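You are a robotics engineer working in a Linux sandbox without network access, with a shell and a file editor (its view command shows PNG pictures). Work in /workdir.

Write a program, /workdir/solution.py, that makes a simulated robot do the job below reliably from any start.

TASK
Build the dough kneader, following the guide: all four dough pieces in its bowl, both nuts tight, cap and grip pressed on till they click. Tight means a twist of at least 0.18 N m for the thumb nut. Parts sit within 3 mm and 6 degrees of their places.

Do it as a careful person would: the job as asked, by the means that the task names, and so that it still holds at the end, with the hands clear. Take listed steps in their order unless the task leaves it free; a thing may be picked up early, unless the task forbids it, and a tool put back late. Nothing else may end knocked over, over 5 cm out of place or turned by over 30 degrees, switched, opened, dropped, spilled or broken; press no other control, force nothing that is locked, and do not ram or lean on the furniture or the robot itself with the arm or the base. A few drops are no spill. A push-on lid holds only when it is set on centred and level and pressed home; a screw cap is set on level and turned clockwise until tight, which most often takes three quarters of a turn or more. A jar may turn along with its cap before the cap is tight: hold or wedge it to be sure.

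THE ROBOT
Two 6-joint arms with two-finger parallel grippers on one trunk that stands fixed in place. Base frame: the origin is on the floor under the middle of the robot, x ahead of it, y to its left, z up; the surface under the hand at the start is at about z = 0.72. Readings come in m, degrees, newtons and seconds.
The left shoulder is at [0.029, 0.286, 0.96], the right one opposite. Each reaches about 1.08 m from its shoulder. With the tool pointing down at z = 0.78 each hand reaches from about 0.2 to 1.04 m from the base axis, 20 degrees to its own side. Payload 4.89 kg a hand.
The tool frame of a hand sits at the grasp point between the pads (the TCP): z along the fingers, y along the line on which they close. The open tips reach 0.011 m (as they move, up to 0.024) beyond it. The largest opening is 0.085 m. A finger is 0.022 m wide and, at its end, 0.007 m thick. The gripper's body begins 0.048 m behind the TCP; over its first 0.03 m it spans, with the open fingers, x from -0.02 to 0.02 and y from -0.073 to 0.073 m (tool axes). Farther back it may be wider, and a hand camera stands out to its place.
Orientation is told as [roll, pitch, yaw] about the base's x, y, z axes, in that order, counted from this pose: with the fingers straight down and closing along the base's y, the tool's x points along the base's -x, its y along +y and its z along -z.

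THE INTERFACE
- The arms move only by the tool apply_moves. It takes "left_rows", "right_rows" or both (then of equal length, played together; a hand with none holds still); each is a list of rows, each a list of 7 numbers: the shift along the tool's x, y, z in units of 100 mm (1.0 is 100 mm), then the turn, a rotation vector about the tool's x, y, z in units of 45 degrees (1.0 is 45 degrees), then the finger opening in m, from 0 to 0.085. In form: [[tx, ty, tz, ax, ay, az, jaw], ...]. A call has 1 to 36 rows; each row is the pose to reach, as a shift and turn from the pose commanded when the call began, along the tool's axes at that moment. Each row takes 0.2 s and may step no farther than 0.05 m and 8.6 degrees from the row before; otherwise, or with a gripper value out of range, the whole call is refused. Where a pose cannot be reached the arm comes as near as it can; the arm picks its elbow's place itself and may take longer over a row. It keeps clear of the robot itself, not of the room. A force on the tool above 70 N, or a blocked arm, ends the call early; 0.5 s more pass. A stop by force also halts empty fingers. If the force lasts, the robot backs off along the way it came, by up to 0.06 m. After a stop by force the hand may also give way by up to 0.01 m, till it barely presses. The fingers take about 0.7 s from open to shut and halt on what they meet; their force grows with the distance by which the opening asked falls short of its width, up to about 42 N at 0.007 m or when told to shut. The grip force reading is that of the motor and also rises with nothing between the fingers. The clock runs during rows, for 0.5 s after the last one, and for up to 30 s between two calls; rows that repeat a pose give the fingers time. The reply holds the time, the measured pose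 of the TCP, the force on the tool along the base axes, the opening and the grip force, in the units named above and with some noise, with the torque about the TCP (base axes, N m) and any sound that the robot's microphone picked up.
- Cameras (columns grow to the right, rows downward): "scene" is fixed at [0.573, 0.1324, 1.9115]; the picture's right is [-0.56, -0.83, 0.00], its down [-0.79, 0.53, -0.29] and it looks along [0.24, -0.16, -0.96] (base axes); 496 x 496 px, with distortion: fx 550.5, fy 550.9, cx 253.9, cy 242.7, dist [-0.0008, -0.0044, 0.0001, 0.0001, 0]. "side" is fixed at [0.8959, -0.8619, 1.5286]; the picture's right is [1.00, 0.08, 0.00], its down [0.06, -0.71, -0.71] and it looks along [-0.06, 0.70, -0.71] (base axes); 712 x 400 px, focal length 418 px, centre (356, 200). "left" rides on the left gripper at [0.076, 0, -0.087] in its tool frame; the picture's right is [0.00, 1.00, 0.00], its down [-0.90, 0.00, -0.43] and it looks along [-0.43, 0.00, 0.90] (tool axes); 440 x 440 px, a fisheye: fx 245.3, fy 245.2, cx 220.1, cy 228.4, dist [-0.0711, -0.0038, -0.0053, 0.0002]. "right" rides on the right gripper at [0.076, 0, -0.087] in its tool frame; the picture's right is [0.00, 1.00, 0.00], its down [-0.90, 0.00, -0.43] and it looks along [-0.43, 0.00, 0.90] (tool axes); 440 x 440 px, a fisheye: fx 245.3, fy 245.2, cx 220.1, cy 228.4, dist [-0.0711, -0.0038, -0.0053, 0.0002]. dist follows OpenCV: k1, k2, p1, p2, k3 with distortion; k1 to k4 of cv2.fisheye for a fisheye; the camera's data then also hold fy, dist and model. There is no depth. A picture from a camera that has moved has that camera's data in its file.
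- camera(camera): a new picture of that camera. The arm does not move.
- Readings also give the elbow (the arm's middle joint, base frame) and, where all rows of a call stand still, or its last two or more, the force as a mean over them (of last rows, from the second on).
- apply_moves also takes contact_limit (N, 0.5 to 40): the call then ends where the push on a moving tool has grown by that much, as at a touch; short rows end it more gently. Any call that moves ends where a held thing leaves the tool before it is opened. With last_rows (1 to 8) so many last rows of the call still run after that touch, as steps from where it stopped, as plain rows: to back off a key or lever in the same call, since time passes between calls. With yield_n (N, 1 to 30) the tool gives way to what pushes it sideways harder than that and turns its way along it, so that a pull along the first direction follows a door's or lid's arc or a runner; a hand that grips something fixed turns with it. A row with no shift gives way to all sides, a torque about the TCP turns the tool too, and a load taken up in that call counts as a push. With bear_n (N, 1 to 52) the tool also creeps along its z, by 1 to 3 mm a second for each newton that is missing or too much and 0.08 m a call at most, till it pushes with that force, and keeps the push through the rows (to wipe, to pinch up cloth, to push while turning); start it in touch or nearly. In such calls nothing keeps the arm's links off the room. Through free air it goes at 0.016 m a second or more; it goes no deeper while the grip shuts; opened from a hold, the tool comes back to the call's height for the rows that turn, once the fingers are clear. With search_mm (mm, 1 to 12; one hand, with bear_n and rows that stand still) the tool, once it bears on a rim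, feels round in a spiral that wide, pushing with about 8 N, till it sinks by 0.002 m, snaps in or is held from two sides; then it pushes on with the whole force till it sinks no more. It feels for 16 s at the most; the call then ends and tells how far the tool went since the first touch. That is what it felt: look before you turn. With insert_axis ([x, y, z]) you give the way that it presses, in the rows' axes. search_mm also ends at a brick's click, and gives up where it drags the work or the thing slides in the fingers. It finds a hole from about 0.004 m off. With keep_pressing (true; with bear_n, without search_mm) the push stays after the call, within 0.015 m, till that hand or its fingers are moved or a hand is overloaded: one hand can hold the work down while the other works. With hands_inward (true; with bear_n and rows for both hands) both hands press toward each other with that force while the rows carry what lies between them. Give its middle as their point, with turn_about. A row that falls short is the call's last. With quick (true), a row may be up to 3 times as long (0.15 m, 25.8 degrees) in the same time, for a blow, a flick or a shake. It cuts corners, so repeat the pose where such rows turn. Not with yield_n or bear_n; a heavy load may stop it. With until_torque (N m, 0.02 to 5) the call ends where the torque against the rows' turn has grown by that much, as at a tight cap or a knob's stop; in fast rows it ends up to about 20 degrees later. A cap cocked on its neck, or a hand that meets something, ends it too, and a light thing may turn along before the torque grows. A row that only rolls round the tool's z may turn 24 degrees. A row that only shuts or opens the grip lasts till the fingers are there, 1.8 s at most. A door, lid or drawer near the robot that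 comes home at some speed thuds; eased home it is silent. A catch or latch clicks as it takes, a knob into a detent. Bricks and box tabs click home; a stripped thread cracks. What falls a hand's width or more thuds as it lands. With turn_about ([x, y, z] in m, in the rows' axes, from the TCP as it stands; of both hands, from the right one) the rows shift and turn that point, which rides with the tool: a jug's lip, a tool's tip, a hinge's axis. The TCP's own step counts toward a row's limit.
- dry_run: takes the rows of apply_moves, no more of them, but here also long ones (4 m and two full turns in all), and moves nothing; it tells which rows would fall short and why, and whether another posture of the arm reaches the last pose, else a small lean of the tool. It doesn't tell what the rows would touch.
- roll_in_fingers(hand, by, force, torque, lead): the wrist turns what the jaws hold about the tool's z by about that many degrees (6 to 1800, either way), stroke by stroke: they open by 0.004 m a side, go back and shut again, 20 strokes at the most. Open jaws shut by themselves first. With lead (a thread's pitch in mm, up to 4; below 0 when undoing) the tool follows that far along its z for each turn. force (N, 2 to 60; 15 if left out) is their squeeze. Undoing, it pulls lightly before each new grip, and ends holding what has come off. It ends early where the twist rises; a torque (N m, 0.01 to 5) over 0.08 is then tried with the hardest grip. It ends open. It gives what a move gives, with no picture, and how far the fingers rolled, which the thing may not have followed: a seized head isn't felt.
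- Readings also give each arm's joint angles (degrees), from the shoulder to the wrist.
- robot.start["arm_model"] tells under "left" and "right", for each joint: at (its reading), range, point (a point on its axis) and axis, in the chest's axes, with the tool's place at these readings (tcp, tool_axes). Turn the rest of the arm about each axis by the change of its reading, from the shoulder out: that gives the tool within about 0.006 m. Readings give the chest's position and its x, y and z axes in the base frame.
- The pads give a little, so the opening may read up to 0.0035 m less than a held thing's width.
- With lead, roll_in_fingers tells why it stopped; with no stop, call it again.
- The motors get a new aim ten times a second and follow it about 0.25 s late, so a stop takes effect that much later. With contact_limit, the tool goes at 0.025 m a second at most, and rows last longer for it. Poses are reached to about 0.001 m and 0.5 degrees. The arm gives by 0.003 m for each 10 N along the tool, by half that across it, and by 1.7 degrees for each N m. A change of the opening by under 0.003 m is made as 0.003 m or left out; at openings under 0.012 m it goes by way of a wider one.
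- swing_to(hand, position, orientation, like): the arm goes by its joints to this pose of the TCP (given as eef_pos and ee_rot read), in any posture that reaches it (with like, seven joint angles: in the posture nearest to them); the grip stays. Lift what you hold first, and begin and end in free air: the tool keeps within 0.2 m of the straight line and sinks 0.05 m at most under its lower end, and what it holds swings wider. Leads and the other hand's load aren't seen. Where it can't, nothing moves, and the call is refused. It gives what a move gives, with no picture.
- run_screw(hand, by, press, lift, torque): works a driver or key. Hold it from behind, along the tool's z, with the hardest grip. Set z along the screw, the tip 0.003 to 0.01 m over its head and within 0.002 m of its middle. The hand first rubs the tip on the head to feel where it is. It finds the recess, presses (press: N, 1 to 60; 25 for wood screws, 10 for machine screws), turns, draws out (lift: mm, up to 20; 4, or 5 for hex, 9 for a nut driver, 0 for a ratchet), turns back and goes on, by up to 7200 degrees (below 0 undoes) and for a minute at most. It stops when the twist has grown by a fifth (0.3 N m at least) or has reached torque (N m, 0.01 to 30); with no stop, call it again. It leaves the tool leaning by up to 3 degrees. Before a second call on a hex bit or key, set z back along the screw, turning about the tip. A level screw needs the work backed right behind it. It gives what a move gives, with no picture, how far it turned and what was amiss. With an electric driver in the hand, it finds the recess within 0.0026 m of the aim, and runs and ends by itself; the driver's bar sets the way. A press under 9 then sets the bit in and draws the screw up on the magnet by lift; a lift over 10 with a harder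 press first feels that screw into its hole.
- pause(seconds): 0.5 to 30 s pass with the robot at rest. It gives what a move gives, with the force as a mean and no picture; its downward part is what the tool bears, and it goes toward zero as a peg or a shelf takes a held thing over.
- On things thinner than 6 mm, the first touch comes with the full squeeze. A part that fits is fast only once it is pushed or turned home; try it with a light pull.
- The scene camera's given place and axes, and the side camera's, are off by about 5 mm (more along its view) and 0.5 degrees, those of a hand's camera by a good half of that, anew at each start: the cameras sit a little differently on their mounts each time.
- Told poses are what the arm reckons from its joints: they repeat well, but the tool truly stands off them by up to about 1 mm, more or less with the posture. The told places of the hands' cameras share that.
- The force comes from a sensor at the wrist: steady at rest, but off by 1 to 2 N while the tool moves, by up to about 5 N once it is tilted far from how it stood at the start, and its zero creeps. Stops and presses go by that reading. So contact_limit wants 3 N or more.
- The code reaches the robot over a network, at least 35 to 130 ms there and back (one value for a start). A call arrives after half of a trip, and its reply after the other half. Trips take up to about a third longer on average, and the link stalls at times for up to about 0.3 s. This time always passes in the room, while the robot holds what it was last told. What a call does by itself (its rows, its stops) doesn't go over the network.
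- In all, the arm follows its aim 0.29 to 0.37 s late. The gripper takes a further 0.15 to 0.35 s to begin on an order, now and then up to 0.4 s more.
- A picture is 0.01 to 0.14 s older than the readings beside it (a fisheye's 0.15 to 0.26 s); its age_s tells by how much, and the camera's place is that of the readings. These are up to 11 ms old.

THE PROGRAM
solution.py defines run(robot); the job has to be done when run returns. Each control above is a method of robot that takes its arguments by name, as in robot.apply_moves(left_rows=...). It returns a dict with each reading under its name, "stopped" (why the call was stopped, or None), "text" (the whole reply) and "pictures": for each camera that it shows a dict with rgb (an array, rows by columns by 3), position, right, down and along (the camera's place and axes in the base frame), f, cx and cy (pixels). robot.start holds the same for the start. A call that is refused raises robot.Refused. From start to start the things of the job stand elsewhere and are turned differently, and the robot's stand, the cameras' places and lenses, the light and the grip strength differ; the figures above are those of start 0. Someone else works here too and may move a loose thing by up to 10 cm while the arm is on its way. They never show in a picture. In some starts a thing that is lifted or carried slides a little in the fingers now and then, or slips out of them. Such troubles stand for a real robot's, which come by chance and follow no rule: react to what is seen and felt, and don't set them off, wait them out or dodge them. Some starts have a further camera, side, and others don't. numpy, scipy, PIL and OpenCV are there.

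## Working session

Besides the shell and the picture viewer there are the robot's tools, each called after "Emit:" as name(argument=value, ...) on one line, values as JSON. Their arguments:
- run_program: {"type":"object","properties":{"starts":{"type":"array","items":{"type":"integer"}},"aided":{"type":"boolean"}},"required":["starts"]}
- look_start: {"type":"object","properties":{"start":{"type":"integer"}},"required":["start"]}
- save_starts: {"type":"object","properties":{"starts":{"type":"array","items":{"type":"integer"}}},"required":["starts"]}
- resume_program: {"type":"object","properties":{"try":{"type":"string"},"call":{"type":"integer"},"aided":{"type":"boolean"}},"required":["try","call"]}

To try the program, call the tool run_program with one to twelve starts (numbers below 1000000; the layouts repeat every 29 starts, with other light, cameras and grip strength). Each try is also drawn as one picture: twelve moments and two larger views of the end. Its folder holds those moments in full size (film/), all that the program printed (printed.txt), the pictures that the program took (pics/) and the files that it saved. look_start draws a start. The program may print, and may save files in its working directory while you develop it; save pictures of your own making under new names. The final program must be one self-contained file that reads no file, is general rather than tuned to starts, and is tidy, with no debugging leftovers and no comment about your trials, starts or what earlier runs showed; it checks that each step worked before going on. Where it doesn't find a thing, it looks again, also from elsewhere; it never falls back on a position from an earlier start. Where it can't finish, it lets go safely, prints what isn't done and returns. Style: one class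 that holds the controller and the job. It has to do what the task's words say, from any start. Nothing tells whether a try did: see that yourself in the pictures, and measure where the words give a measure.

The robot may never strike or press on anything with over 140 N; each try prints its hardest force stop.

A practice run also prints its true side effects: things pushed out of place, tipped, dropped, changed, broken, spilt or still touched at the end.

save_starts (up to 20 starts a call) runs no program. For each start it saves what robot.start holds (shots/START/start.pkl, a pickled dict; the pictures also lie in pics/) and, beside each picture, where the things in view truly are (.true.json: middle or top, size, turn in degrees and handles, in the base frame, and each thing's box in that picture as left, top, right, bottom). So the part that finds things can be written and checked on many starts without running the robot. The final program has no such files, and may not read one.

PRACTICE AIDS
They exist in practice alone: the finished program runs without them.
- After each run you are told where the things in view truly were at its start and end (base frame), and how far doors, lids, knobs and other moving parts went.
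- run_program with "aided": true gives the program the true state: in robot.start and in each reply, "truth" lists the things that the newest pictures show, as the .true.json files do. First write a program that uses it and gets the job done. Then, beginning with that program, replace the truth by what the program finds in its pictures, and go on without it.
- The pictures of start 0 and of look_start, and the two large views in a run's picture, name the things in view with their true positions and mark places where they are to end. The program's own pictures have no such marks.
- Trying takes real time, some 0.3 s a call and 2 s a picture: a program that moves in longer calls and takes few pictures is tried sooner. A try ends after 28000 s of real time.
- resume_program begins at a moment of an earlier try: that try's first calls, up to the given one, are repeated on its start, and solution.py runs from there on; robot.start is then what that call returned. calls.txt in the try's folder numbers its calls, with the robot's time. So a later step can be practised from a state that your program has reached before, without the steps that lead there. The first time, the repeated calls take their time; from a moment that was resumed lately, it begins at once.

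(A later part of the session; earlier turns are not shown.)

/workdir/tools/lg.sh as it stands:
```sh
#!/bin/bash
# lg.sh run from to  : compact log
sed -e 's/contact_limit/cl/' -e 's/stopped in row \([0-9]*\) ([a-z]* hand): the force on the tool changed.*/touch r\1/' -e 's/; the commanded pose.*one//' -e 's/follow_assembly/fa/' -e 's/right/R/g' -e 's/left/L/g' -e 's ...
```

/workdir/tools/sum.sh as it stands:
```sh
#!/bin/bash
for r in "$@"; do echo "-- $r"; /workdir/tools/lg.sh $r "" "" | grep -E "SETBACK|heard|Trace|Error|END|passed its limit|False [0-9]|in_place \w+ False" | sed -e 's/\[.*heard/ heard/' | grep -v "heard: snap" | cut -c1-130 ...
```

Emit:
run_program(starts=[184,186,188,189,198,200,174,177], aided=true)

```text
start 184: the program ran to its end; ended at 1568 s after 565 calls; force stops 0; side effects: none; picture: runs/039_start184/film.png
truly, at the start (base frame, m): kneader base middle [0.546, -0.546, 0.798], turned -135.0 degrees; kneader bowl middle [0.769, -0.408, 0.769], turned -135.0 degrees; dough paddle middle [0.454, -0.772, 0.797], turned -135.0 degrees; dough piece middle [0.606, -0.158, 0.736], turned 151.0 degrees; dough piece middle [0.676, -0.264, 0.745], turned -92.0 degrees; dough piece middle [0.552, -0.22, 0.736], turned -48.0 degrees; dough piece middle [0.532, -0.308, 0.74], turned 83.0 degrees; cross bar middle [0.341, -0.751, 0.735], turned -135.0 degrees; brass bush middle [0.235, -0.653, 0.739], turned -72.0 degrees; crank arm middle [0.35, -0.491, 0.744], turned 66.0 degrees; thumb nut middle [0.387, -0.878, 0.738], turned -35.0 degrees; thumb nut middle [0.332, -0.954, 0.738], turned -55.0 degrees; red cap middle [0.154, -0.752, 0.736], turned -94.0 degrees; wooden grip middle [0.876, -0.298, 0.741],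 turned -132.0 degrees; orange t-shirt middle [0.14, -0.982, 0.752], its own corners (two of the hem, then the upper outer ends) [[0.08, -0.929, 0.721], [0.137, -0.974, 0.721], [0.105, -1.086, 0.721], [0.155, -0.889, 0.721]], the middle of its top edge [0.183, -1.057, 0.725], 21% lying open
truly, at the end (base frame, m): kneader base middle [0.545, -0.546, 0.798], turned -135.0 degrees; kneader bowl middle [0.546, -0.545, 0.789], turned -151.0 degrees; dough paddle middle [0.545, -0.545, 0.821], turned -134.0 degrees; dough piece middle [0.587, -0.544, 0.769], turned 136.0 degrees; dough piece middle [0.542, -0.503, 0.769], turned 147.0 degrees; dough piece middle [0.508, -0.544, 0.769], turned -49.0 degrees; dough piece middle [0.542, -0.586, 0.769], turned 12.0 degrees; cross bar middle [0.546, -0.546, 0.849], turned 45.0 degrees; brass bush middle [0.546, -0.545, 0.854], turned -49.0 degrees; crank arm middle [0.524, -0.568, 0.883], turned -134.0 degrees; thumb nut middle [0.47, -0.621, 0.864], turned -17.0 degrees; thumb nut middle [0.62, -0.471, 0.864], turned -6.0 degrees; red cap middle [0.545, -0.546, 0.889], turned 40.0 degrees; wooden grip middle [0.503, -0.59, 0.901], turned 128.0 degrees; grey work board middle [0.546, -0.546, 0.724], turned -135.0 degrees; kneader guide middle [0.732, -0.732, 0.853], turned -135.0 degrees
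The kneader is built.

start 186: the program ran to its end; ended at 1499 s after 549 calls; force stops 0; side effects: none; picture: runs/039_start186/film.png
truly, at the start (base frame, m): kneader base middle [0.755, -0.153, 0.798], turned -91.0 degrees; kneader bowl middle [0.825, 0.13, 0.769], turned -94.0 degrees; dough paddle middle [0.867, -0.375, 0.797], turned -90.0 degrees; dough piece middle [0.595, 0.185, 0.74], turned 113.0 degrees; dough piece middle [0.622, 0.258, 0.745], turned 118.0 degrees; dough piece middle [0.617, 0.076, 0.745], turned -48.0 degrees; dough piece middle [0.592, -0.106, 0.74], turned -134.0 degrees; cross bar middle [0.772, -0.44, 0.735], turned -90.0 degrees; brass bush middle [0.525, -0.464, 0.73], turned -178.0 degrees; crank arm middle [0.579, -0.198, 0.743], turned -127.0 degrees; thumb nut middle [0.912, -0.469, 0.738], turned 48.0 degrees; thumb nut middle [0.933, -0.414, 0.738], turned -111.0 degrees; red cap middle [0.644, -0.572, 0.736], turned -112.0 degrees; wooden grip middle [0.849, 0.26, 0.741], turned -129.0 degrees
truly, at the end (base frame, m): kneader base middle [0.755, -0.153, 0.798], turned -91.0 degrees; kneader bowl middle [0.755, -0.152, 0.789], turned -124.0 degrees; dough paddle middle [0.756, -0.154, 0.821], turned -90.0 degrees; dough piece middle [0.733, -0.127, 0.769], turned 95.0 degrees; dough piece middle [0.784, -0.181, 0.769], turned 7.0 degrees; dough piece middle [0.783, -0.13, 0.769], turned 35.0 degrees; dough piece middle [0.733, -0.179, 0.769], turned -111.0 degrees; cross bar middle [0.756, -0.154, 0.849], turned 89.0 degrees; brass bush middle [0.756, -0.154, 0.854], turned -163.0 degrees; crank arm middle [0.755, -0.184, 0.883], turned -90.0 degrees; thumb nut middle [0.757,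 -0.047, 0.864], turned 67.0 degrees; thumb nut middle [0.753, -0.259, 0.864], turned -110.0 degrees; red cap middle [0.756, -0.154, 0.889], turned -65.0 degrees; wooden grip middle [0.755, -0.215, 0.901], turned 92.0 degrees; napkin middle [0.562, 0.438, 0.72], its own corners [[0.428, 0.575, 0.721], [0.424, 0.315, 0.721], [0.687, 0.307, 0.721], [0.691, 0.567, 0.722]], 100% lying open; kitchen scale tare button middle [0.175, -0.739, 0.779], slid to -0.0 (shut 0.0, open 0.002)
truly, parts that move: kitchen scale tare button slides from 0 (shut) to 2 (open) mm: -0 at the start, -0 to -0 on the way, -0 at the end
The kneader is built.

start 188: the program ran to its end; ended at 2472 s after 749 calls; force stops 0; side effects: none; picture: runs/039_start188/film.png
truly, at the start (base frame, m): kneader base middle [0.723, -0.185, 0.794], turned -5.0 degrees; kneader bowl middle [0.982, 0.105, 0.769], turned -90.0 degrees; dough paddle middle [1.017, -0.375, 0.797], turned -90.0 degrees; dough piece middle [0.661, 0.17, 0.736], turned -129.0 degrees; dough piece middle [0.797, 0.178, 0.745], turned 60.0 degrees; dough piece middle [0.822, 0.096, 0.745], turned 50.0 degrees; dough piece middle [0.811, -0.016, 0.745], turned 17.0 degrees; cross bar middle [0.914, -0.474, 0.735], turned 101.0 degrees; brass bush middle [0.738, -0.534, 0.734], turned -26.0 degrees; crank arm middle [0.763, -0.335, 0.747], turned -45.0 degrees; thumb nut middle [1.08, -0.533, 0.738], turned -42.0 degrees; thumb nut middle [1.075, -0.471, 0.738], turned -152.0 degrees; red cap middle [0.773, -0.626, 0.727], turned 143.0 degrees; wooden grip middle [0.933, 0.345, 0.732], turned -54.0 degrees
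truly, at the end (base frame, m): kneader base middle [0.721, -0.185, 0.794], turned -5.0 degrees; kneader bowl middle [0.721, -0.186, 0.785], turned -153.0 degrees; dough paddle middle [0.721, -0.187, 0.818], turned -7.0 degrees; dough piece middle [0.698, -0.16, 0.764], turned 165.0 degrees; dough piece middle [0.688, -0.209, 0.764], turned 113.0 degrees; dough piece middle [0.751, -0.162, 0.767], turned 114.0 degrees; dough piece middle [0.742, -0.22, 0.766], turned -46.0 degrees; cross bar middle [0.72, -0.186, 0.845], turned 175.0 degrees; brass bush middle [0.72, -0.187, 0.851], turned 64.0 degrees; crank arm middle [0.749, -0.191, 0.881], turned -8.0 degrees; thumb nut middle [0.613, -0.174, 0.856], turned -47.0 degrees; thumb nut middle [0.824, -0.195, 0.865], turned -148.0 degrees; red cap middle [0.719, -0.187, 0.885], turned 88.0 degrees; wooden grip middle [0.779, -0.195, 0.9], turned 81.0 degrees; kitchen scale tare button middle [0.325, -0.739, 0.779], slid to -0.0 (shut 0.0, open 0.002); napkin middle [0.711, 0.439, 0.72], its own corners [[0.578, 0.575, 0.721], [0.574, 0.315, 0.721], [0.837, 0.308, 0.721], [0.841, 0.568, 0.722]], 100% lying open
truly, parts that move: kitchen scale tare button slides from 0 (shut) to 2 (open) mm: -0 at the start, -0 to -0 on the way, -0 at the end
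The kneader is built.

start 189: the program ran to its end; ended at 1696 s after 602 calls; force stops 0; side effects: none; picture: runs/039_start189/film.png
truly, at the start (base frame, m): kneader base middle [0.718, -0.134, 0.797], turned -176.0 degrees; kneader bowl middle [0.882, 0.155, 0.769], turned -90.0 degrees; dough paddle middle [0.917, -0.325, 0.797], turned -90.0 degrees; dough piece middle [0.755, 0.265, 0.745], turned 132.0 degrees; dough piece middle [0.62, 0.235, 0.737], turned -45.0 degrees; dough piece middle [0.755, 0.147, 0.745], turned -103.0 degrees; dough piece middle [0.675, 0.071, 0.745], turned -169.0 degrees; cross bar middle [0.838, -0.382, 0.735], turned -91.0 degrees; brass bush middle [0.687, -0.424, 0.739], turned 95.0 degrees; crank arm middle [0.684, -0.303, 0.747], turned 73.0 degrees; thumb nut middle [0.995, -0.514, 0.733], turned -175.0 degrees; thumb nut middle [0.933, -0.516, 0.738], turned -14.0 degrees; red cap middle [0.684, -0.589, 0.727], turned -54.0 degrees; wooden grip middle [0.68, 0.331, 0.741], turned 171.0 degrees
truly, at the end (base frame, m): kneader base middle [0.718, -0.133, 0.797], turned -176.0 degrees; kneader bowl middle [0.718, -0.133, 0.788], turned -114.0 degrees; dough paddle middle [0.719, -0.132, 0.82], turned 5.0 degrees; dough piece middle [0.687, -0.108, 0.767], turned 94.0 degrees; dough piece middle [0.748, -0.155, 0.77], turned -89.0 degrees; dough piece middle [0.745, -0.103, 0.768], turned -40.0 degrees; dough piece middle [0.689, -0.162, 0.767], turned -97.0 degrees; cross bar middle [0.717, -0.133, 0.848], turned 4.0 degrees; brass bush middle [0.718, -0.132, 0.853], turned -158.0 degrees; crank arm middle [0.749, -0.129, 0.882], turned 5.0 degrees; thumb nut middle [0.823, -0.126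, 0.864], turned -151.0 degrees; thumb nut middle [0.611, -0.141, 0.861], turned 15.0 degrees; red cap middle [0.719, -0.132, 0.888], turned 42.0 degrees; wooden grip middle [0.78, -0.126, 0.9], turned 165.0 degrees; napkin middle [0.611, 0.489, 0.72], its own corners [[0.478, 0.625, 0.721], [0.474, 0.365, 0.721], [0.737, 0.358, 0.721], [0.741, 0.618, 0.722]], 100% lying open; kitchen scale tare button middle [0.225, -0.689, 0.779], slid to -0.0 (shut 0.0, open 0.002)
truly, parts that move: kitchen scale tare button slides from 0 (shut) to 2 (open) mm: -0 at the start, -0 to -0 on the way, -0 at the end
The kneader is built.

start 198: the program ran to its end; ended at 1893 s after 712 calls; force stops 0; side effects: none; picture: runs/039_start198/film.png
truly, at the start (base frame, m): kneader base middle [0.822, -0.05, 0.798], turned -90.0 degrees; kneader bowl middle [0.876, 0.256, 0.769], turned 175.0 degrees; dough paddle middle [0.917, -0.275, 0.797], turned -90.0 degrees; dough piece middle [0.743, 0.326, 0.745], turned 8.0 degrees; dough piece middle [0.605, 0.233, 0.736], turned -48.0 degrees; dough piece middle [0.697, 0.193, 0.745], turned -38.0 degrees; dough piece middle [0.693, 0.057, 0.745], turned -60.0 degrees; cross bar middle [0.855, -0.332, 0.735], turned 83.0 degrees; brass bush middle [0.611, -0.349, 0.73], turned 159.0 degrees; crank arm middle [0.68, -0.16, 0.747], turned -10.0 degrees; thumb nut middle [0.98, -0.485, 0.738], turned 94.0 degrees; thumb nut middle [0.981, -0.437, 0.738], turned -65.0 degrees; red cap middle [0.678, -0.487, 0.736], turned 19.0 degrees; wooden grip middle [0.654, 0.434, 0.733], turned 139.0 degrees
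truly, at the end (base frame, m): kneader base middle [0.817, -0.066, 0.798], turned -87.0 degrees; kneader bowl middle [0.816, -0.066, 0.789], turned 148.0 degrees; dough paddle middle [0.817, -0.067, 0.821], turned -89.0 degrees; dough piece middle [0.846, -0.095, 0.769], turned -80.0 degrees; dough piece middle [0.791, -0.096, 0.769], turned 0.0 degrees; dough piece middle [0.842, -0.042, 0.769], turned -125.0 degrees; dough piece middle [0.788, -0.039, 0.769], turned -75.0 degrees; cross bar middle [0.818, -0.067, 0.849], turned 93.0 degrees; brass bush middle [0.818, -0.067, 0.854], turned 26.0 degrees; crank arm middle [0.817, -0.098, 0.883], turned -89.0 degrees; thumb nut middle [0.811, 0.04, 0.864], turned 151.0 degrees; thumb nut middle [0.822, -0.172, 0.864], turned -58.0 degrees; red cap middle [0.817, -0.068, 0.889], turned 112.0 degrees; wooden grip middle [0.818, -0.129, 0.9], turned 169.0 degrees; napkin middle [0.612, 0.538, 0.72], its own corners [[0.478, 0.675, 0.721], [0.474, 0.415, 0.721], [0.737, 0.407, 0.721], [0.741, 0.667, 0.722]], 100% lying open; kitchen scale tare button middle [0.225, -0.639, 0.779], slid to -0.0 (shut 0.0, open 0.002)
truly, parts that move: kitchen scale tare button slides from 0 (shut) to 2 (open) mm: -0 at the start, -0 to -0 on the way, -0 at the end
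The kneader is built.

start 200: the program ran to its end; ended at 2587 s after 1012 calls; force stops 0; side effects: none; picture: runs/039_start200/film.png
truly, at the start (base frame, m): kneader base middle [0.872, -0.1, 0.798], turned -90.0 degrees; kneader bowl middle [0.932, 0.155, 0.769], turned -90.0 degrees; dough paddle middle [0.967, -0.325, 0.797], turned -90.0 degrees; dough piece middle [0.794, 0.2, 0.745], turned 132.0 degrees; dough piece middle [0.689, 0.247, 0.739], turned -27.0 degrees; dough piece middle [0.737, 0.137, 0.745], turned 10.0 degrees; dough piece middle [0.709, -0.109, 0.745], turned 36.0 degrees; cross bar middle [0.872, -0.39, 0.735], turned -90.0 degrees; brass bush middle [0.642, -0.469, 0.73], turned -69.0 degrees; crank arm middle [0.685, -0.001, 0.743], turned -109.0 degrees; thumb nut middle [1.046, -0.44, 0.733], turned 108.0 degrees; thumb nut middle [1.027, -0.525, 0.738], turned -144.0 degrees; red cap middle [0.791, -0.58, 0.727], turned -92.0 degrees; wooden grip middle [0.877, 0.316, 0.741], turned 39.0 degrees
truly, at the end (base frame, m): kneader base middle [0.858, -0.117, 0.798], turned -82.0 degrees; kneader bowl middle [0.857, -0.116, 0.789], turned -52.0 degrees; dough paddle middle [0.859, -0.118, 0.821], turned -83.0 degrees; dough piece middle [0.832, -0.143, 0.769], turned 151.0 degrees; dough piece middle [0.831, -0.096, 0.769], turned -43.0 degrees; dough piece middle [0.887, -0.144, 0.769], turned -75.0 degrees; dough piece middle [0.881, -0.083, 0.769], turned 73.0 degrees; cross bar middle [0.858, -0.118, 0.849], turned 98.0 degrees; brass bush middle [0.859, -0.118, 0.854], turned -47.0 degrees; crank arm middle [0.863, -0.149, 0.883], turned -83.0 degrees; thumb nut middle [0.844, -0.012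, 0.864], turned 120.0 degrees; thumb nut middle [0.872, -0.222, 0.864], turned -129.0 degrees; red cap middle [0.859, -0.119, 0.889], turned -57.0 degrees; wooden grip middle [0.867, -0.18, 0.9], turned 33.0 degrees; kitchen scale tare button middle [0.275, -0.689, 0.779], slid to -0.0 (shut 0.0, open 0.002); napkin middle [0.662, 0.488, 0.72], its own corners [[0.528, 0.625, 0.721], [0.524, 0.364, 0.721], [0.787, 0.357, 0.721], [0.791, 0.617, 0.722]], 100% lying open
truly, parts that move: kitchen scale tare button slides from 0 (shut) to 2 (open) mm: -0 at the start, -0 to -0 on the way, -0 at the end
The kneader is built.

start 174: the program ran to its end; ended at 1561 s after 574 calls; force stops 0; side effects: none; picture: runs/039_start174/film.png
truly, at the start (base frame, m): kneader base middle [0.747, -0.055, 0.796], turned -19.0 degrees; kneader bowl middle [0.969, 0.199, 0.769], turned -100.0 degrees; dough paddle middle [1.017, -0.275, 0.797], turned -90.0 degrees; dough piece middle [0.739, 0.224, 0.739], turned 81.0 degrees; dough piece middle [0.761, 0.337, 0.745], turned 176.0 degrees; dough piece middle [0.822, 0.196, 0.745], turned 50.0 degrees; dough piece middle [0.83, 0.124, 0.745], turned 120.0 degrees; cross bar middle [0.922, -0.34, 0.735], turned -90.0 degrees; brass bush middle [0.731, -0.483, 0.73], turned -12.0 degrees; crank arm middle [0.843, -0.263, 0.747], turned -120.0 degrees; thumb nut middle [1.061, -0.375, 0.738], turned 101.0 degrees; thumb nut middle [1.067, -0.484, 0.738], turned 68.0 degrees; red cap middle [0.817, -0.387, 0.736], turned -35.0 degrees; wooden grip middle [0.881, 0.38, 0.741], turned 93.0 degrees
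truly, at the end (base frame, m): kneader base middle [0.745, -0.054, 0.795], turned -18.0 degrees; kneader bowl middle [0.746, -0.053, 0.786], turned -161.0 degrees; dough paddle middle [0.745, -0.054, 0.819], turned -19.0 degrees; dough piece middle [0.717, -0.071, 0.765], turned 88.0 degrees; dough piece middle [0.721, -0.021, 0.765], turned 81.0 degrees; dough piece middle [0.773, -0.034, 0.768], turned 81.0 degrees; dough piece middle [0.762, -0.085, 0.767], turned 55.0 degrees; cross bar middle [0.743, -0.054, 0.846], turned -18.0 degrees; brass bush middle [0.743, -0.054, 0.852], turned 71.0 degrees; crank arm middle [0.771, -0.065, 0.882], turned -20.0 degrees; thumb nut middle [0.843, -0.087, 0.866], turned 107.0 degrees; thumb nut middle [0.641, -0.021, 0.856], turned 85.0 degrees; red cap middle [0.742, -0.054, 0.886], turned -10.0 degrees; wooden grip middle [0.799, -0.075, 0.901], turned 173.0 degrees; kitchen scale tare button middle [0.325, -0.639, 0.779], slid to -0.0 (shut 0.0, open 0.002); kitchen scale middle [0.38, -0.725, 0.769], turned 180.0 degrees
truly, parts that move: kitchen scale tare button slides from 0 (shut) to 2 (open) mm: -0 at the start, -0 to -0 on the way, -0 at the end
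The kneader is built.

start 177: the program ran to its end; ended at 1647 s after 592 calls; force stops 0; side effects: none; picture: runs/039_start177/film.png
truly, at the start (base frame, m): kneader base middle [0.822, -0.1, 0.798], turned -90.0 degrees; kneader bowl middle [0.882, 0.155, 0.769], turned -90.0 degrees; dough paddle middle [0.917, -0.325, 0.797], turned -90.0 degrees; dough piece middle [0.728, 0.242, 0.745], turned 50.0 degrees; dough piece middle [0.659, 0.319, 0.745], turned -37.0 degrees; dough piece middle [0.699, 0.142, 0.745], turned 27.0 degrees; dough piece middle [0.61, -0.044, 0.736], turned 161.0 degrees; cross bar middle [0.79, -0.457, 0.735], turned 102.0 degrees; brass bush middle [0.686, -0.515, 0.739], turned -157.0 degrees; crank arm middle [0.687, -0.227, 0.747], turned 125.0 degrees; thumb nut middle [0.984, -0.401, 0.738], turned -169.0 degrees; thumb nut middle [0.962, -0.536, 0.738], turned 15.0 degrees; red cap middle [0.604, -0.583, 0.727], turned -98.0 degrees; wooden grip middle [0.806, 0.305, 0.741], turned 91.0 degrees
truly, at the end (base frame, m): kneader base middle [0.822, -0.1, 0.798], turned -90.0 degrees; kneader bowl middle [0.822, -0.1, 0.789], turned -62.0 degrees; dough paddle middle [0.823, -0.101, 0.821], turned -89.0 degrees; dough piece middle [0.797, -0.123, 0.769], turned 76.0 degrees; dough piece middle [0.797, -0.073, 0.769], turned -77.0 degrees; dough piece middle [0.85, -0.076, 0.769], turned -72.0 degrees; dough piece middle [0.849, -0.129, 0.769], turned 93.0 degrees; cross bar middle [0.823, -0.1, 0.849], turned -90.0 degrees; brass bush middle [0.823, -0.1, 0.854], turned -128.0 degrees; crank arm middle [0.825, -0.131, 0.883], turned -88.0 degrees; thumb nut middle [0.822, -0.206, 0.864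], turned 159.0 degrees; thumb nut middle [0.822, 0.006, 0.864], turned 28.0 degrees; red cap middle [0.823, -0.101, 0.889], turned 39.0 degrees; wooden grip middle [0.826, -0.162, 0.901], turned 111.0 degrees; napkin middle [0.611, 0.489, 0.72], its own corners [[0.478, 0.625, 0.721], [0.474, 0.365, 0.721], [0.737, 0.358, 0.721], [0.741, 0.618, 0.722]], 100% lying open; kitchen scale tare button middle [0.225, -0.689, 0.779], slid to -0.0 (shut 0.0, open 0.002)
truly, parts that move: kitchen scale tare button slides from 0 (shut) to 2 (open) mm: -0 at the start, -0 to -0 on the way, -0 at the end
The kneader is built.
```

```bash
cd /workdir; tools/sum.sh 039_start184 039_start186 039_start188 039_start189 039_start198 039_start200 039_start174 039_start177
```

```text
-- 039_start184
 1   in_place crank False [1.1 3.1 6.9] turn -0.3 fast False
 1   in_place crank False [0.2 3.1 7.5] turn 0.0 fast False
 1 END call 565 t 1568 cpu 107 pics 155
-- 039_start186
 1 END call 549 t 1499 cpu 106 pics 152
-- 039_start188
 1   in_place paddle False [1.1 0.1 0.5] turn -5.0 fast False
 1   in_place crank False [1.1 3.1 5.6] turn -0.1 fast False
 1   SETBACK the part slipped out of the fingers
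 1 END call 749 t 2472 cpu 119 pics 203
-- 039_start189
 1 END call 602 t 1696 cpu 110 pics 165
-- 039_start198
 1 END call 712 t 1893 cpu 136 pics 193
-- 039_start200
 1   inspect L dough  False 0.29 at [794.7 199.6 744.2] lean 1.7 yaw 1 | minus truth [0.7 0.6 -0.8] tilt 0 yaw 132.0
 1   inspect L dough  False 0.26 at [712.7 524.7 734.5] lean 6.1 yaw -0 | minus truth [-81.3 325.7 -10.5] tilt 0 yaw 132.0
 1   inspect L dough  False 0.28 at [658.6 531.7 730.4] lean 3.7 yaw 0 | minus truth [-135.4 332.7 -14.6] tilt 0 yaw 132.0
 1   inspect L dough  False 0.28 at [738.7 551.6 736.0] lean 3.7 yaw -0 | minus truth [-55.3 352.6 -9.0] tilt 0 yaw 132.0
 1   inspect L dough  False 0.29 at [775.0 543.3 734.5] lean 3.0 yaw -0 | minus truth [-19.0 344.3 -10.5] tilt 0 yaw 132.0
 1   SETBACK the dough seems to have moved
 1   SETBACK the fingers missed the dough
 1   SETBACK the nut seems to have moved
 1   inspect R nut  False 0.22 at [1026.5 -526.7 738.9] lean 0.0 yaw -0 | minus truth [46.5 -27.7 0.9] tilt 0 yaw -142.0
 1 END call 1012 t 2587 cpu 194 pics 302
-- 039_start174
 1 END call 574 t 1560 cpu 105 pics 157
-- 039_start177
 1   in_place crank False [0.3 3.  6.3] turn -0.1 fast False
 1 END call 592 t 1647 cpu 108 pics 166
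```

```bash
cd /workdir && ls && wc -l src/* && cat tools/build.sh && ls runs | tail -20
```

```text
dev
pics
runs
shots
solution.py
src
start0
tools
v
   291 src/a_geom.py
   228 src/b_vis.py
    95 src/c_map.py
   290 src/d_find.py
   241 src/d_plan.py
   889 src/e_ctl.py
  2034 total
#!/bin/bash
cd /workdir
if [ "$1" = final ]; then cat src/*.py > solution.py; else cat src/*.py dev/z_dev.py > solution.py; fi
python -m py_compile solution.py && rm -rf __pycache__ && wc -l solution.py
033_start139
034_start137
035_start139
036_start147
036_start149
036_start151
036_start153
037_start175
037_start179
037_start181
037_start183
038_start179
039_start174
039_start177
039_start184
039_start186
039_start188
039_start189
039_start198
039_start200
```

```bash
cd /workdir && cat src/e_ctl.py | head -500
```

```text
# ---------------------------------------------------------------- the controller and the job

WIDE_OPEN = 0.085
GUIDE_ORDER = ("bowl", "paddle", "dough", "bar", "nut", "bush", "crank", "cap", "grip")
SEARCH_ORDER = ("base", "bowl", "bar", "paddle", *["dough"] * 4, "crank", "nut", "nut", "bush", "cap", "grip")
WORK_AREA = (-0.36, -0.58), (0.27, 0.58)
TABLE_AREA = (-0.39, -0.68), (0.32, 0.68)
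NUT_TORQUE, THREAD_PITCH = 0.26, 1.25
NUT_OPENING = PINCHES["nut"][0].width + FINGER_PLAY
MOST_FALL = 5 * MM
MOST_SLIDE = 5 * MM
# The turn about its x that lays a part on its side, and turns about its x and y from which it falls upright.
LYING = {"paddle": 96, "bar": 90, "crank": 90, "nut": 90, "bush": 90, "cap": 90, "grip": 86}
LEANING = {"paddle": [(6, 0), (-6, 0)], "bar": [(50, 0), (-50, 0)], "crank": [(45, 0), (-45, 0), (0, 60), (0, -60), (0, -76)]}


def seating(parent, height, entry, slack, slant):
    return SimpleNamespace(parent=parent, height=height * MM, entry=entry * MM, slack=slack * MM, slant=slant)


# The part that centres each part; in mm, its seat's height over the base's foot, from how much higher it is
# led in and how much higher it may rest before it is made fast; and how far off its axis the tool may point.
SEATINGS = {
    "bowl": seating("base", 20, 8, 3, 30), "paddle": seating("bowl", 24, 16, 3, 30),
    "bar": seating("base", 114, 46, 3, 15), "nut": seating("base", 126, 12, 9.5, 0),
    "bush": seating("bar", 115, 45, 3, 15), "crank": seating("bush", 136.6, 24, 3, 15),
    "cap": seating("bush", 152.5, 8, 4, 15), "grip": seating("crank", 151, 21, 7, 15),
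}
FASTENED = ("nut", "cap", "grip")
LENGTHWISE = ("paddle", "bar", "crank")
FIRM = ("bowl", "paddle", "bar", "bush", "crank")


class Setback(Exception):
    """A step went wrong in a way that calls for a new look and another try."""


class KneaderBuilder:
    def __init__(self, robot):
        self.robot = robot
        self.readings = dict(robot.start)
        self.opening = {hand: WIDE_OPEN for hand in HANDS}
        self.mounts = {hand: make_mount() for hand in HANDS}
        self.parked = set()
        self.active = HANDS[0]
        self.board = None
        self.first_views = []
        self.ground = WARY_GROUND
        self.things = [make_thing(kind, np.eye(4), lost=True) for kind in SEARCH_ORDER]
        self.held = None
        self.in_hand = np.eye(4)
        self.pinch_width = 0.0
        self.clicked = False

    # ------------------------------------------------------------ readings and plain moves

    def call(self, control, **arguments):
        try:
            reply = getattr(self.robot, control)(**arguments)
        except self.robot.Refused as refusal:
            raise Setback(f"{control} was refused: {refusal}") from refusal
        self.readings.update(reply)
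        sounds = " ".join(line for line in reply["text"].splitlines() if line.startswith("heard"))
        self.clicked |= "snap" in sounds or "click" in sounds
        if "pop" in sounds:
            self.part("cap").fast = self.part("cap").done = False
        return reply

    def tool(self, hand):
        axes = Rotation.from_euler("xyz", self.readings[hand + "_ee_rot"], degrees=True).as_matrix()
        return frame(self.readings[hand + "_eef_pos"], axes) @ TOOL_DOWN

    def joints(self, hand):
        return np.delete(self.readings[hand + "_joint angles"], 2)

    def width(self, hand):
        return self.readings[hand + "_gripper_width"]

    def finger_forces(self, hand, count):
        """The latest reading of the grip's force, which is noisy, and further ones as they are needed."""
        yield self.readings[hand + "_finger_force"]
        for _ in range(count - 1):
            yield self.call("pause", seconds=0.5)[hand + "_finger_force"]

    def follow(self, hand, poses, **options):
        """Takes the tool through these poses. Returns why it was stopped, if it was."""
        for first in range(0, len(poses), 36):
            steps = inverse(self.tool(hand)) @ np.array(poses[first:first + 36])
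            rows = [[*(step[:3, 3] / 0.1), *(rotation_vector(step) / 45), self.opening[hand]] for step in steps]
            stopped = self.call("apply_moves", **{hand + "_rows": np.round(rows, 5).tolist()}, **options)["stopped"]
            if self.held:
                self.feel_hold(hand)
            if stopped:
                return stopped
        return None

    def line(self, hand, goal, step=0.02, **options):
        start = self.tool(hand)
        way, swing = goal[:3, 3] - start[:3, 3], rotation_vector(inverse(start) @ goal)
        count = int(max(np.linalg.norm(way) / step, np.linalg.norm(swing) / 5)) + 1
        poses = [frame(k / count * way) @ start @ turn(swing, k / count) for k in range(1, count + 1)]
        return self.follow(hand, poses + [goal], **options)

    def ease(self, hand, goal, step=5 * MM, limit=5):
        """A slow move that is to meet nothing."""
        if self.line(hand, goal, step, contact_limit=limit):
            raise Setback("something is in the hand's way")

    def stand(self, hand, rows, **options):
        return self.follow(hand, [self.tool(hand)] * rows, **options)

    def set_fingers(self, hand, opening):
        self.opening[hand] = float(opening)
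        self.stand(hand, 4)

    def holding(self, hand):
        if self.held.kind == "dough":
            return any(force > 0.25 for force in self.finger_forces(hand, 6))
        return abs(self.width(hand) - self.pinch_width) < 3.2 * MM

    def feel_hold(self, hand):
        """A part that has tumbled between the fingers counts as held, so that it is put down in a safe place."""
        if self.held.kind != "dough" and self.width(hand) > 2 * MM and abs(self.width(hand) - self.pinch_width) > 2 * MM:
            self.pinch_width = self.width(hand)
            raise Setback("the part has tumbled in the fingers")
        if not self.holding(hand):
            self.held.pose, self.held.lost, self.held = self.tool(hand) @ self.in_hand, True, None
            raise Setback("the part slipped out of the fingers")

    def picture(self, hand):
        picture = self.call("camera", camera=hand)["pictures"][hand]
        return make_view(picture, self.tool(hand), self.width(hand), self.mounts[hand])

    # ------------------------------------------------------------ travel

    def parts(self, kind):
        return [thing for thing in self.things if thing.kind == kind]

    def part(self, kind):
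        return self.parts(kind)[0]

    def others(self, *left_out):
        """The things whose places are known."""
        left_out = (self.held, *left_out, *(self.assembly() if self.part("base").lost else ()))
        return [thing for thing in self.things if not thing.lost and not any(thing is other for other in left_out)]

    def assembly(self):
        """The parts that have been put on the base."""
        return [thing for thing in self.things if thing.placed]

    def relief(self, *left_out):
        """What stands about. As long as a tall part's place is not known, it may stand anywhere."""
        found = {thing.kind for thing in self.things if not thing.lost}
        ground = self.ground if {"base", "bowl", "paddle"} <= found else np.maximum(self.ground, 0.15)
        return make_relief(self.board, ground, self.others(*left_out))

    def bulk(self, hand):
        """Points of the gripper and of what it holds, in the tool's frame."""
        if self.held:
            return np.concatenate([hand_points(self.width(hand)), carry(self.in_hand, self.held.shape.cloud[::3])])
        return hand_points(self.width(hand), self.opening[hand])

    def cross(self, hand, goal):
        poses = route(hand, self.joints(hand), arm_joints(hand, goal), self.bulk(hand), self.relief())
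        if poses is None:
            raise Setback("there is no free way for the arm")
        self.go_along(hand, poses)

    def go_along(self, hand, poses):
        for first in range(0, len(poses), 20):
            stopped = self.follow(hand, poses[first:first + 20] + poses[-1:] * 2 * (first + 20 >= len(poses)))
            if stopped:
                raise Setback(stopped)

    def park(self, hand):
        if hand not in self.parked:
            self.opening[hand] = WIDE_OPEN
            self.cross(hand, shift(0.45, -0.52 * arm_side(hand)[0], 1.05) @ TOOL_DOWN)
            self.parked.add(hand)

    def travel(self, hand, goal):
        """Takes the tool over whatever stands in the way to the goal, or to the nearest free air above it."""
        self.park(OTHER[hand])
        self.parked.discard(hand)
        self.active = hand
        self.cross(hand, goal)

    # ------------------------------------------------------------ looking

    def close_views(self, hand, thing, count=3, slants=(15, 30, 45)):
        """Pictures of a thing from near by, and from as different sides as the arm can reach."""
        self.opening[hand] = WIDE_OPEN
        target, relief, rest = centre(thing), self.relief(), self.relief(thing)
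        choices = []
        for farther in (0, 0.04, 0.08, 0.14):
            distance = 0.15 + 1.1 * thing.shape.radius + farther
            for choice in viewpoints(hand, target, distance, self.bulk(hand), relief, slants):
                ray = target - np.arange(thing.shape.radius, distance, 0.004)[:, None] * choice.sight
                choice.flaw = 200 * farther + 100 * (headroom(rest, rest.near, ray) < 0)
                choice.flaw += 0.04 * np.abs(choice.joints - self.joints(hand)).max()
                choices.append(choice)
            if sum(choice.flaw < 100 for choice in choices) > 40:
                break
        if not choices:
            raise Setback("there is no place to look from")
        chosen = [min(choices, key=lambda choice: choice.flaw + abs(angle_between(choice.sight, -Z) - 40) / 3)]
        while len(chosen) < count:
            chosen.append(max(choices, key=lambda choice: min(
                55, *(angle_between(choice.sight, other.sight) for other in chosen)) - choice.flaw))
        chosen.sort(key=lambda choice: choice.joints[5])
        if abs(chosen[-1].joints[5] - self.joints(hand)[5]) < abs(chosen[0].joints[5] - self.joints(hand)[5]):
            chosen.reverse()
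        views = []
        for choice in chosen:
            self.travel(hand, choice.tool)
            views.append(self.picture(hand))
        return views

    def high_views(self, stops):
        """Pictures from above of places on the board's map, given as (x, y, the side to look from)."""
        views, relief = [], self.relief()
        for hand in (OTHER[self.active], self.active):
            for x, y, side in stops:
                target, azimuth = carry(self.board.pose, np.array([x, y, 0])), heading(self.board.pose[:3, 0]) + side
                if nearer_hand(target) == hand:
                    self.opening[hand] = WIDE_OPEN
                    choices = viewpoints(hand, target, 0.31, self.bulk(hand), relief, (15, 25, 35, 45))
                    if choices:
                        best = max(choices, key=lambda c: np.cos(np.radians(c.azimuth - azimuth)) - 1.5 * c.sight[2])
                        self.travel(hand, best.tool)
                        views.append(self.picture(hand))
        return views

    def views_round(self, x, y, count):
        """Pictures of a place on the board's map from all sides."""
        sides = (np.arange(count) + 0.5) * 360 / count - 180
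        return self.high_views([(x + 0.05 * np.cos(np.radians(a)), y + 0.05 * np.sin(np.radians(a)), a) for a in sides])

    def survey(self, twist=0):
        """Pictures of the whole work area, each place from two sides."""
        stops = []
        for column, y in enumerate(np.linspace(0.42, -0.42, 5)):
            way = 1 if column % 2 else -1
            stops += [(x, y, side * way + twist) for x, side in ((0.08, 45), (0.08, -45), (-0.18, -90), (-0.18, 120))[::way]]
        return self.high_views(stops)

    def find_parts(self):
        """Finds the board, calibrates the hands' cameras on it, and finds the parts."""
        self.board = find_board([
            make_view(picture, self.tool(name), self.width(name)) if name in HANDS else make_view(picture)
            for name, picture in self.readings["pictures"].items()])
        views = self.first_views = self.survey()
        level = np.eye(6)[:, [0, 1, 5]]
        fit(self.board, views, (12, 8, 5), freedom=level)
        for mount in self.mounts.values():
            own = [view for view in views if view.mount is mount]
            if own:
                calibrate(make_thing("board", self.board.pose), own, (8, 5, 3, 2, 1.5, 1))
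        fit(self.board, views, (3, 2, 1), freedom=level)
        self.take_stock(views)
        return True

    def take_stock(self, views):
        """Searches the pictures for all parts that lie loose."""
        mosaic = make_mosaic(self.board, views, *WORK_AREA)
        for thing in self.things:
            thing.lost |= not (thing.placed or thing.done)
        for kind in dict.fromkeys(SEARCH_ORDER):
            missing = [thing for thing in self.parts(kind) if thing.lost]
            finds = search(mosaic, kind, self.others(), len(missing) + 6) if missing else []
            for thing, find in zip(missing, finds):
                self.note_pose(thing, find.pose)
                thing.match, thing.lost = find.match, False

    def note_pose(self, thing, pose):
        """The base takes its parts along. It looks the same when turned half round."""
        if thing.kind == "base":
            pose = pose @ turn(Z, 180 * (pose[:3, 0] @ thing.pose[:3, 0] < 0))
            for part in self.assembly():
                part.pose = pose @ inverse(thing.pose) @ part.pose
        thing.pose = pose

    def follow_assembly(self, hand, views, doubtful=None):
        """Measures the base and its parts anew, as this hand sees them: first as one body, then one by one."""
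        base = self.part("base")
        firm = [thing for thing in self.assembly() if thing.kind in FIRM and thing is not doubtful]
        seen = fit(double(base), views, (5, 3, 2), self.others(base, *firm), give=(0.003, 0.005), riders=map(double, firm))
        if seen.match < LEAST_MATCH:
            base.lost = True
            raise Setback("the base is not where it was")
        self.note_pose(base, seen.pose)
        base.hand = hand
        for thing in (base, *firm):
            give = (0.001, 0.003 if thing is base else 0.03)
            seen = fit(double(thing), views, (2, 1.5, 1), self.others(thing), give=give)
            if seen.match > LEAST_MATCH:
                thing.pose = seen.pose

    def inspect(self, hand, thing):
        """Measures a thing from near by. Tells whether it is there; where the fingers missed it, that takes more."""
        if thing.placed and thing.kind == "dough":
            return self.count_dough(hand, thing)
        views = self.close_views(hand, thing)
        if thing.placed:
            self.follow_assembly(hand, views, thing)
        others = self.others(thing)
        seen = best_fit([double(thing)], views, others) if thing.placed else find_loose(thing, views, others)
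        twins = [centre(other) for other in others if other.kind == thing.kind]
        thing.match = 0 if count_near(seen, twins) else seen.match - 0.07 * count_near(seen, thing.missed)
        if thing.match < thing.least_match:
            return False
        if seen.match > 0.45 and thing.kind != "dough" and not thing.placed:
            calibrate(seen, views, (1.5, 1), others)
        self.note_pose(thing, settled(seen, thing.placed))
        thing.hand = hand
        return True

    def count_dough(self, hand, newest):
        """Looks into the bowl, and tells whether this piece is there besides those put in before."""
        bowl = self.part("bowl")
        views = self.close_views(hand, bowl, slants=(5, 15))
        self.follow_assembly(hand, views)
        pieces = [piece for piece in self.parts("dough") if piece.done] + [newest]
        self.follow_paddle(views, pieces)
        guesses = [make_thing("dough", bowl.pose @ turn(Z, yaw) @ shift(0.039, 0, 0.004)) for yaw in range(0, 360, 20)]
        finds = [fit(guess, views, (7, 4, 3), self.others(*pieces), np.eye(6)[:, :3]) for guess in guesses]
        finds = [find for find in finds if find.match > (0.4 if newest.placed else 0.5)]
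        finds = distinct(sorted(finds, key=lambda find: -find.score), 0.034)
        if len(finds) < len(pieces):
            return False
        for piece, find in zip(pieces, finds):
            piece.pose, piece.hand, piece.placed, piece.lost = find.pose, hand, True, False
        return True

    def follow_paddle(self, views, pieces):
        """Measures how far the dough has turned the paddle."""
        paddle = self.part("paddle")
        guesses = [make_thing("paddle", paddle.pose @ turn(Z, yaw)) for yaw in range(-40, 41, 8)]
        finds = [fit(guess, views, (4, 2, 1), self.others(paddle, *pieces), np.eye(6)[:, [5]]) for guess in guesses]
        paddle.pose = max(finds, key=lambda find: find.score).pose

    def locate(self, thing):
        """Measures a thing where it should be, else looks round that place, on the base, and then everywhere.

        A faint outline is only taken for the thing once no clear one has turned up.
        """
        hand = thing.hand if thing.placed and thing.hand and thing.kind not in FASTENED else nearer_hand(centre(thing))
        if not thing.lost and self.inspect(hand, thing):
            return
        was_placed, thing.lost, thing.placed, thing.fast = thing.placed, True, False, False
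        if was_placed and self.find_on_base(thing):
            return
        x, y = np.clip(carry(inverse(self.board.pose), centre(thing))[:2], (-0.25, -0.47), (0.12, 0.47))
        looks = []
        for twist, least in ((None, SURE_MATCH), (0, SURE_MATCH), (30, thing.least_match), (-50, FAINT_MATCH)):
            if twist is None:
                views, area = self.views_round(x, y, 4), ((x - 0.19, y - 0.19), (x + 0.19, y + 0.19))
            else:
                views, area = self.survey(twist), TABLE_AREA
            mosaic, earlier = (make_mosaic(self.board, pictures, *area) for pictures in (views, self.first_views))
            finds = search(mosaic, thing.kind, self.others(), 12, earlier)
            in_vain = thing.missed + [place for place, match in looks if match < least]
            thing.least_match = min(thing.least_match, least)
            for find in sorted(finds, key=lambda find: -find.rating * 0.3 ** count_near(find, in_vain))[:3]:
                if self.confirm(nearer_hand(centre(find)), thing, find.pose, least=least):
                    return
                looks.append((centre(find), thing.match))
            if self.find_on_base(thing):
                return
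        raise LookupError(f"the {thing.kind} is not to be found")

    def find_on_base(self, thing):
        """Tells whether a part that was on its way to its place has dropped into it, or onto what stands there."""
        base = self.part("base")
        if base.lost or thing is not self.next_part() or not any(twin.tried for twin in self.parts(thing.kind)):
            return False
        hand = nearer_hand(centre(base))
        if thing.kind == "dough":
            return self.count_dough(hand, thing)
        seated = distinct([make_thing(thing.kind, seat) for seat in self.seats(thing)], 0.01)
        if any(self.confirm(hand, thing, guess.pose @ shift(0, 0, SEATINGS[thing.kind].slack / 2), True) for guess in seated):
            return True
        views, known = self.views_round(*carry(inverse(self.board.pose), centre(base))[:2], 6), self.others()
        relief = make_relief(self.board, FLOOR, known)
        find = max((search_upon(guess, views, known, relief) for guess in seated), key=lambda find: find.score)
        return find.match > FAINT_MATCH and self.confirm(hand, thing, find.pose, least=SURE_MATCH)

    def confirm(self, hand, thing, pose, placed=False, least=0):
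        """Tells whether a lost thing is seen in this pose from near by."""
        self.note_pose(thing, pose)
        thing.lost, thing.placed = False, placed
        if not self.inspect(hand, thing) or thing.match < least:
            thing.lost, thing.placed = True, False
        return not thing.lost

    def glance(self, view, thing, riders=(), covers=()):
        """Makes sure by a single picture that the thing, with its riders, is still in its place.

        Such an alarm is not raised twice running, since the thing has then just been measured anew.
        """
        seen = fit(double(thing), [view], (4, 2), (*covers, *self.others(thing, *riders)), np.eye(6)[:, [0, 1, 5]],
                   riders=map(double, riders))
        moved = seen.match < 0.78 * thing.least_match or np.linalg.norm(centre(seen) - centre(thing)) > 4.5 * MM
        thing.alarmed = moved and not thing.alarmed
        if thing.alarmed:
            thing.hand = None
            raise Setback(f"the {thing.kind} seems to have moved")

    def check_hold(self, hand, at_base=False):
        """Sees whether the part has slid or swung between the pads, and whether the base has stayed where it was."""
        views, tool = [self.picture(hand)], self.tool(hand)
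        if self.held.kind != "dough":
            slid = find_slid(make_thing(self.held.kind, tool @ self.in_hand), tool, views)
            if slid:
                self.in_hand = inverse(tool) @ slid.pose
        if at_base:
            firm = [thing for thing in self.assembly() if thing.kind in FIRM]
            self.glance(views[0], self.part("base"), firm, [make_thing(self.held.kind, tool @ self.in_hand)])

    # ------------------------------------------------------------ where the parts belong

    def seats(self, part):
        """The poses in which the part sits in its place."""
        base, rule = self.part("base").pose, SEATINGS[part.kind]
        parent = inverse(base) @ self.part(rule.parent).pose
        spots, yaws = [parent[:3, 3]], YAWS
        if part.kind == "nut":
            taken = [carry(inverse(base), centre(nut))[0] for nut in self.others(part) if nut.kind == "nut" and nut.placed]
            spots = [x * MM * X for x in (-POST_X, POST_X) if not any(x * other > 0 for other in taken)]
        elif part.kind == "grip":
            spots = [carry(parent, np.array([CRANK_PIN_X, 0, 30]) * MM)]
        elif part.kind in ("paddle", "bar"):
            yaws = (0, 180)
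        elif part.kind == "crank":
            square = self.off_line((part if part.placed else self.part("paddle")).pose)
            yaws = (square, square + 180)
        return np.array([base @ shift(x, y, rule.height) @ turn(Z, yaw) for x, y, _ in spots for yaw in yaws])

    def off_line(self, pose):
        """By how much a pose is turned against the line of the base's posts."""
        return (heading((inverse(self.part("base").pose) @ pose)[:3, 0]) + 90) % 180 - 90

    def misfit(self, part):
        """By how much the part lies beside its seat and above it, and leans against it."""
        errors = [inverse(seat) @ part.pose for seat in self.seats(part)]
        error = min(errors, key=lambda e: np.linalg.norm(e[:3, 3]))
        return np.hypot(*error[:2, 3]), error[2, 3], lean(error)

    def in_place(self, part):
        """Whether the part is seen on its seat. One that was felt or heard to take is allowed more for the seeing."""
        if part.kind == "dough":
            x, y, z = carry(inverse(self.part("bowl").pose), centre(part))
            return part.placed and np.hypot(x, y) < 0.065 and 0 < z < 0.07
        if part.kind in LENGTHWISE and abs(self.off_line(part.pose)) > 4.5:
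            return False
        beside, above, askew = np.array(self.misfit(part)) / (2 if part.fast else 1)
        rule = SEATINGS[part.kind]
        return beside < 2.6 * MM and abs(above) < rule.slack and askew < (5 if part.kind in ("paddle", "bar") else 10)

    def plan_fitting(self, hand, part, relief):
        """A grasp that brings the part straight to its place, or None."""
        if part.kind == "dough":
            return self.plan_dough(hand, part, relief)
        seats, rule = self.seats(part), SEATINGS[part.kind]
        pins = (seats @ [CRANK_PIN_X * MM, 0, 0, 1])[:, :3]
        costs = -100 * reach_to(OTHER[nearer_hand(centre(self.part("base")))], pins) if part.kind == "crank" else 0
        return choose_transfer(hand, part, relief, seats, costs, rule.slant, rise=rule.entry + 0.012)

    def plan_dough(self, hand, dough, relief):
        """A grasp of the dough, and the lowest pose to let it go in over a free quarter of the bowl."""
        transfer = choose_transfer(hand, dough, relief, dough.pose[None], most_gap=np.inf)
        if not transfer:
            return None
        paddle = aligned(self.part("paddle").pose, Z)
        there = [centre(other) for other in self.others(dough) if other.kind == "dough" and other.placed]
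        quarters = [paddle @ turn(Z, yaw) @ shift(0.04, 0, 0.017) for yaw in (45, 135, 225, 315)]
        quarters.sort(key=lambda quarter: -min([1] + [np.linalg.norm(quarter[:3, 3] - other) for other in there]))
        leans = [turn(Z, way) @ turn(Y, tilt) @ turn(Z, yaw) for tilt in (0, 10, 20, 30)
                 for way in ((-60, -30, 0, 30, 60) if tilt else (0,)) for yaw in YAWS]
        pinched = frame(-carry(inverse(transfer.grasp), dough.shape.centre))
        tools = np.array([quarter @ swing @ TOOL_DOWN @ pinched for quarter in quarters[:4 - len(there)] for swing in leans])
        room = working_room(transfer.width)
        lifts = np.array([LEAST_GAP - headroom(relief, relief.near, carry(tool, room)) for tool in tools]).clip(0)
        tools[:, 2, 3] += lifts
        costs = awkwardness(hand, tools, 0.08) + np.where(lifts > 0.045, np.inf, lifts / (4 * MM))
        if np.isinf(costs.min()):
            return None
        transfer.goal = tools[costs.argmin()] @ inverse(transfer.grasp)
        return transfer

    def plan_staging(self, hand, part, relief):
        """A grasp that brings the part to a free spot near the hand that is to fit it, or None.

        It is stood upright if that can be, else laid so that it can be stood up next, else left as it lies.
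        """
        taker = nearer_hand(centre(self.part("base")))
        spots = free_spots(relief, part, hand, taker)
        if not spots:
```

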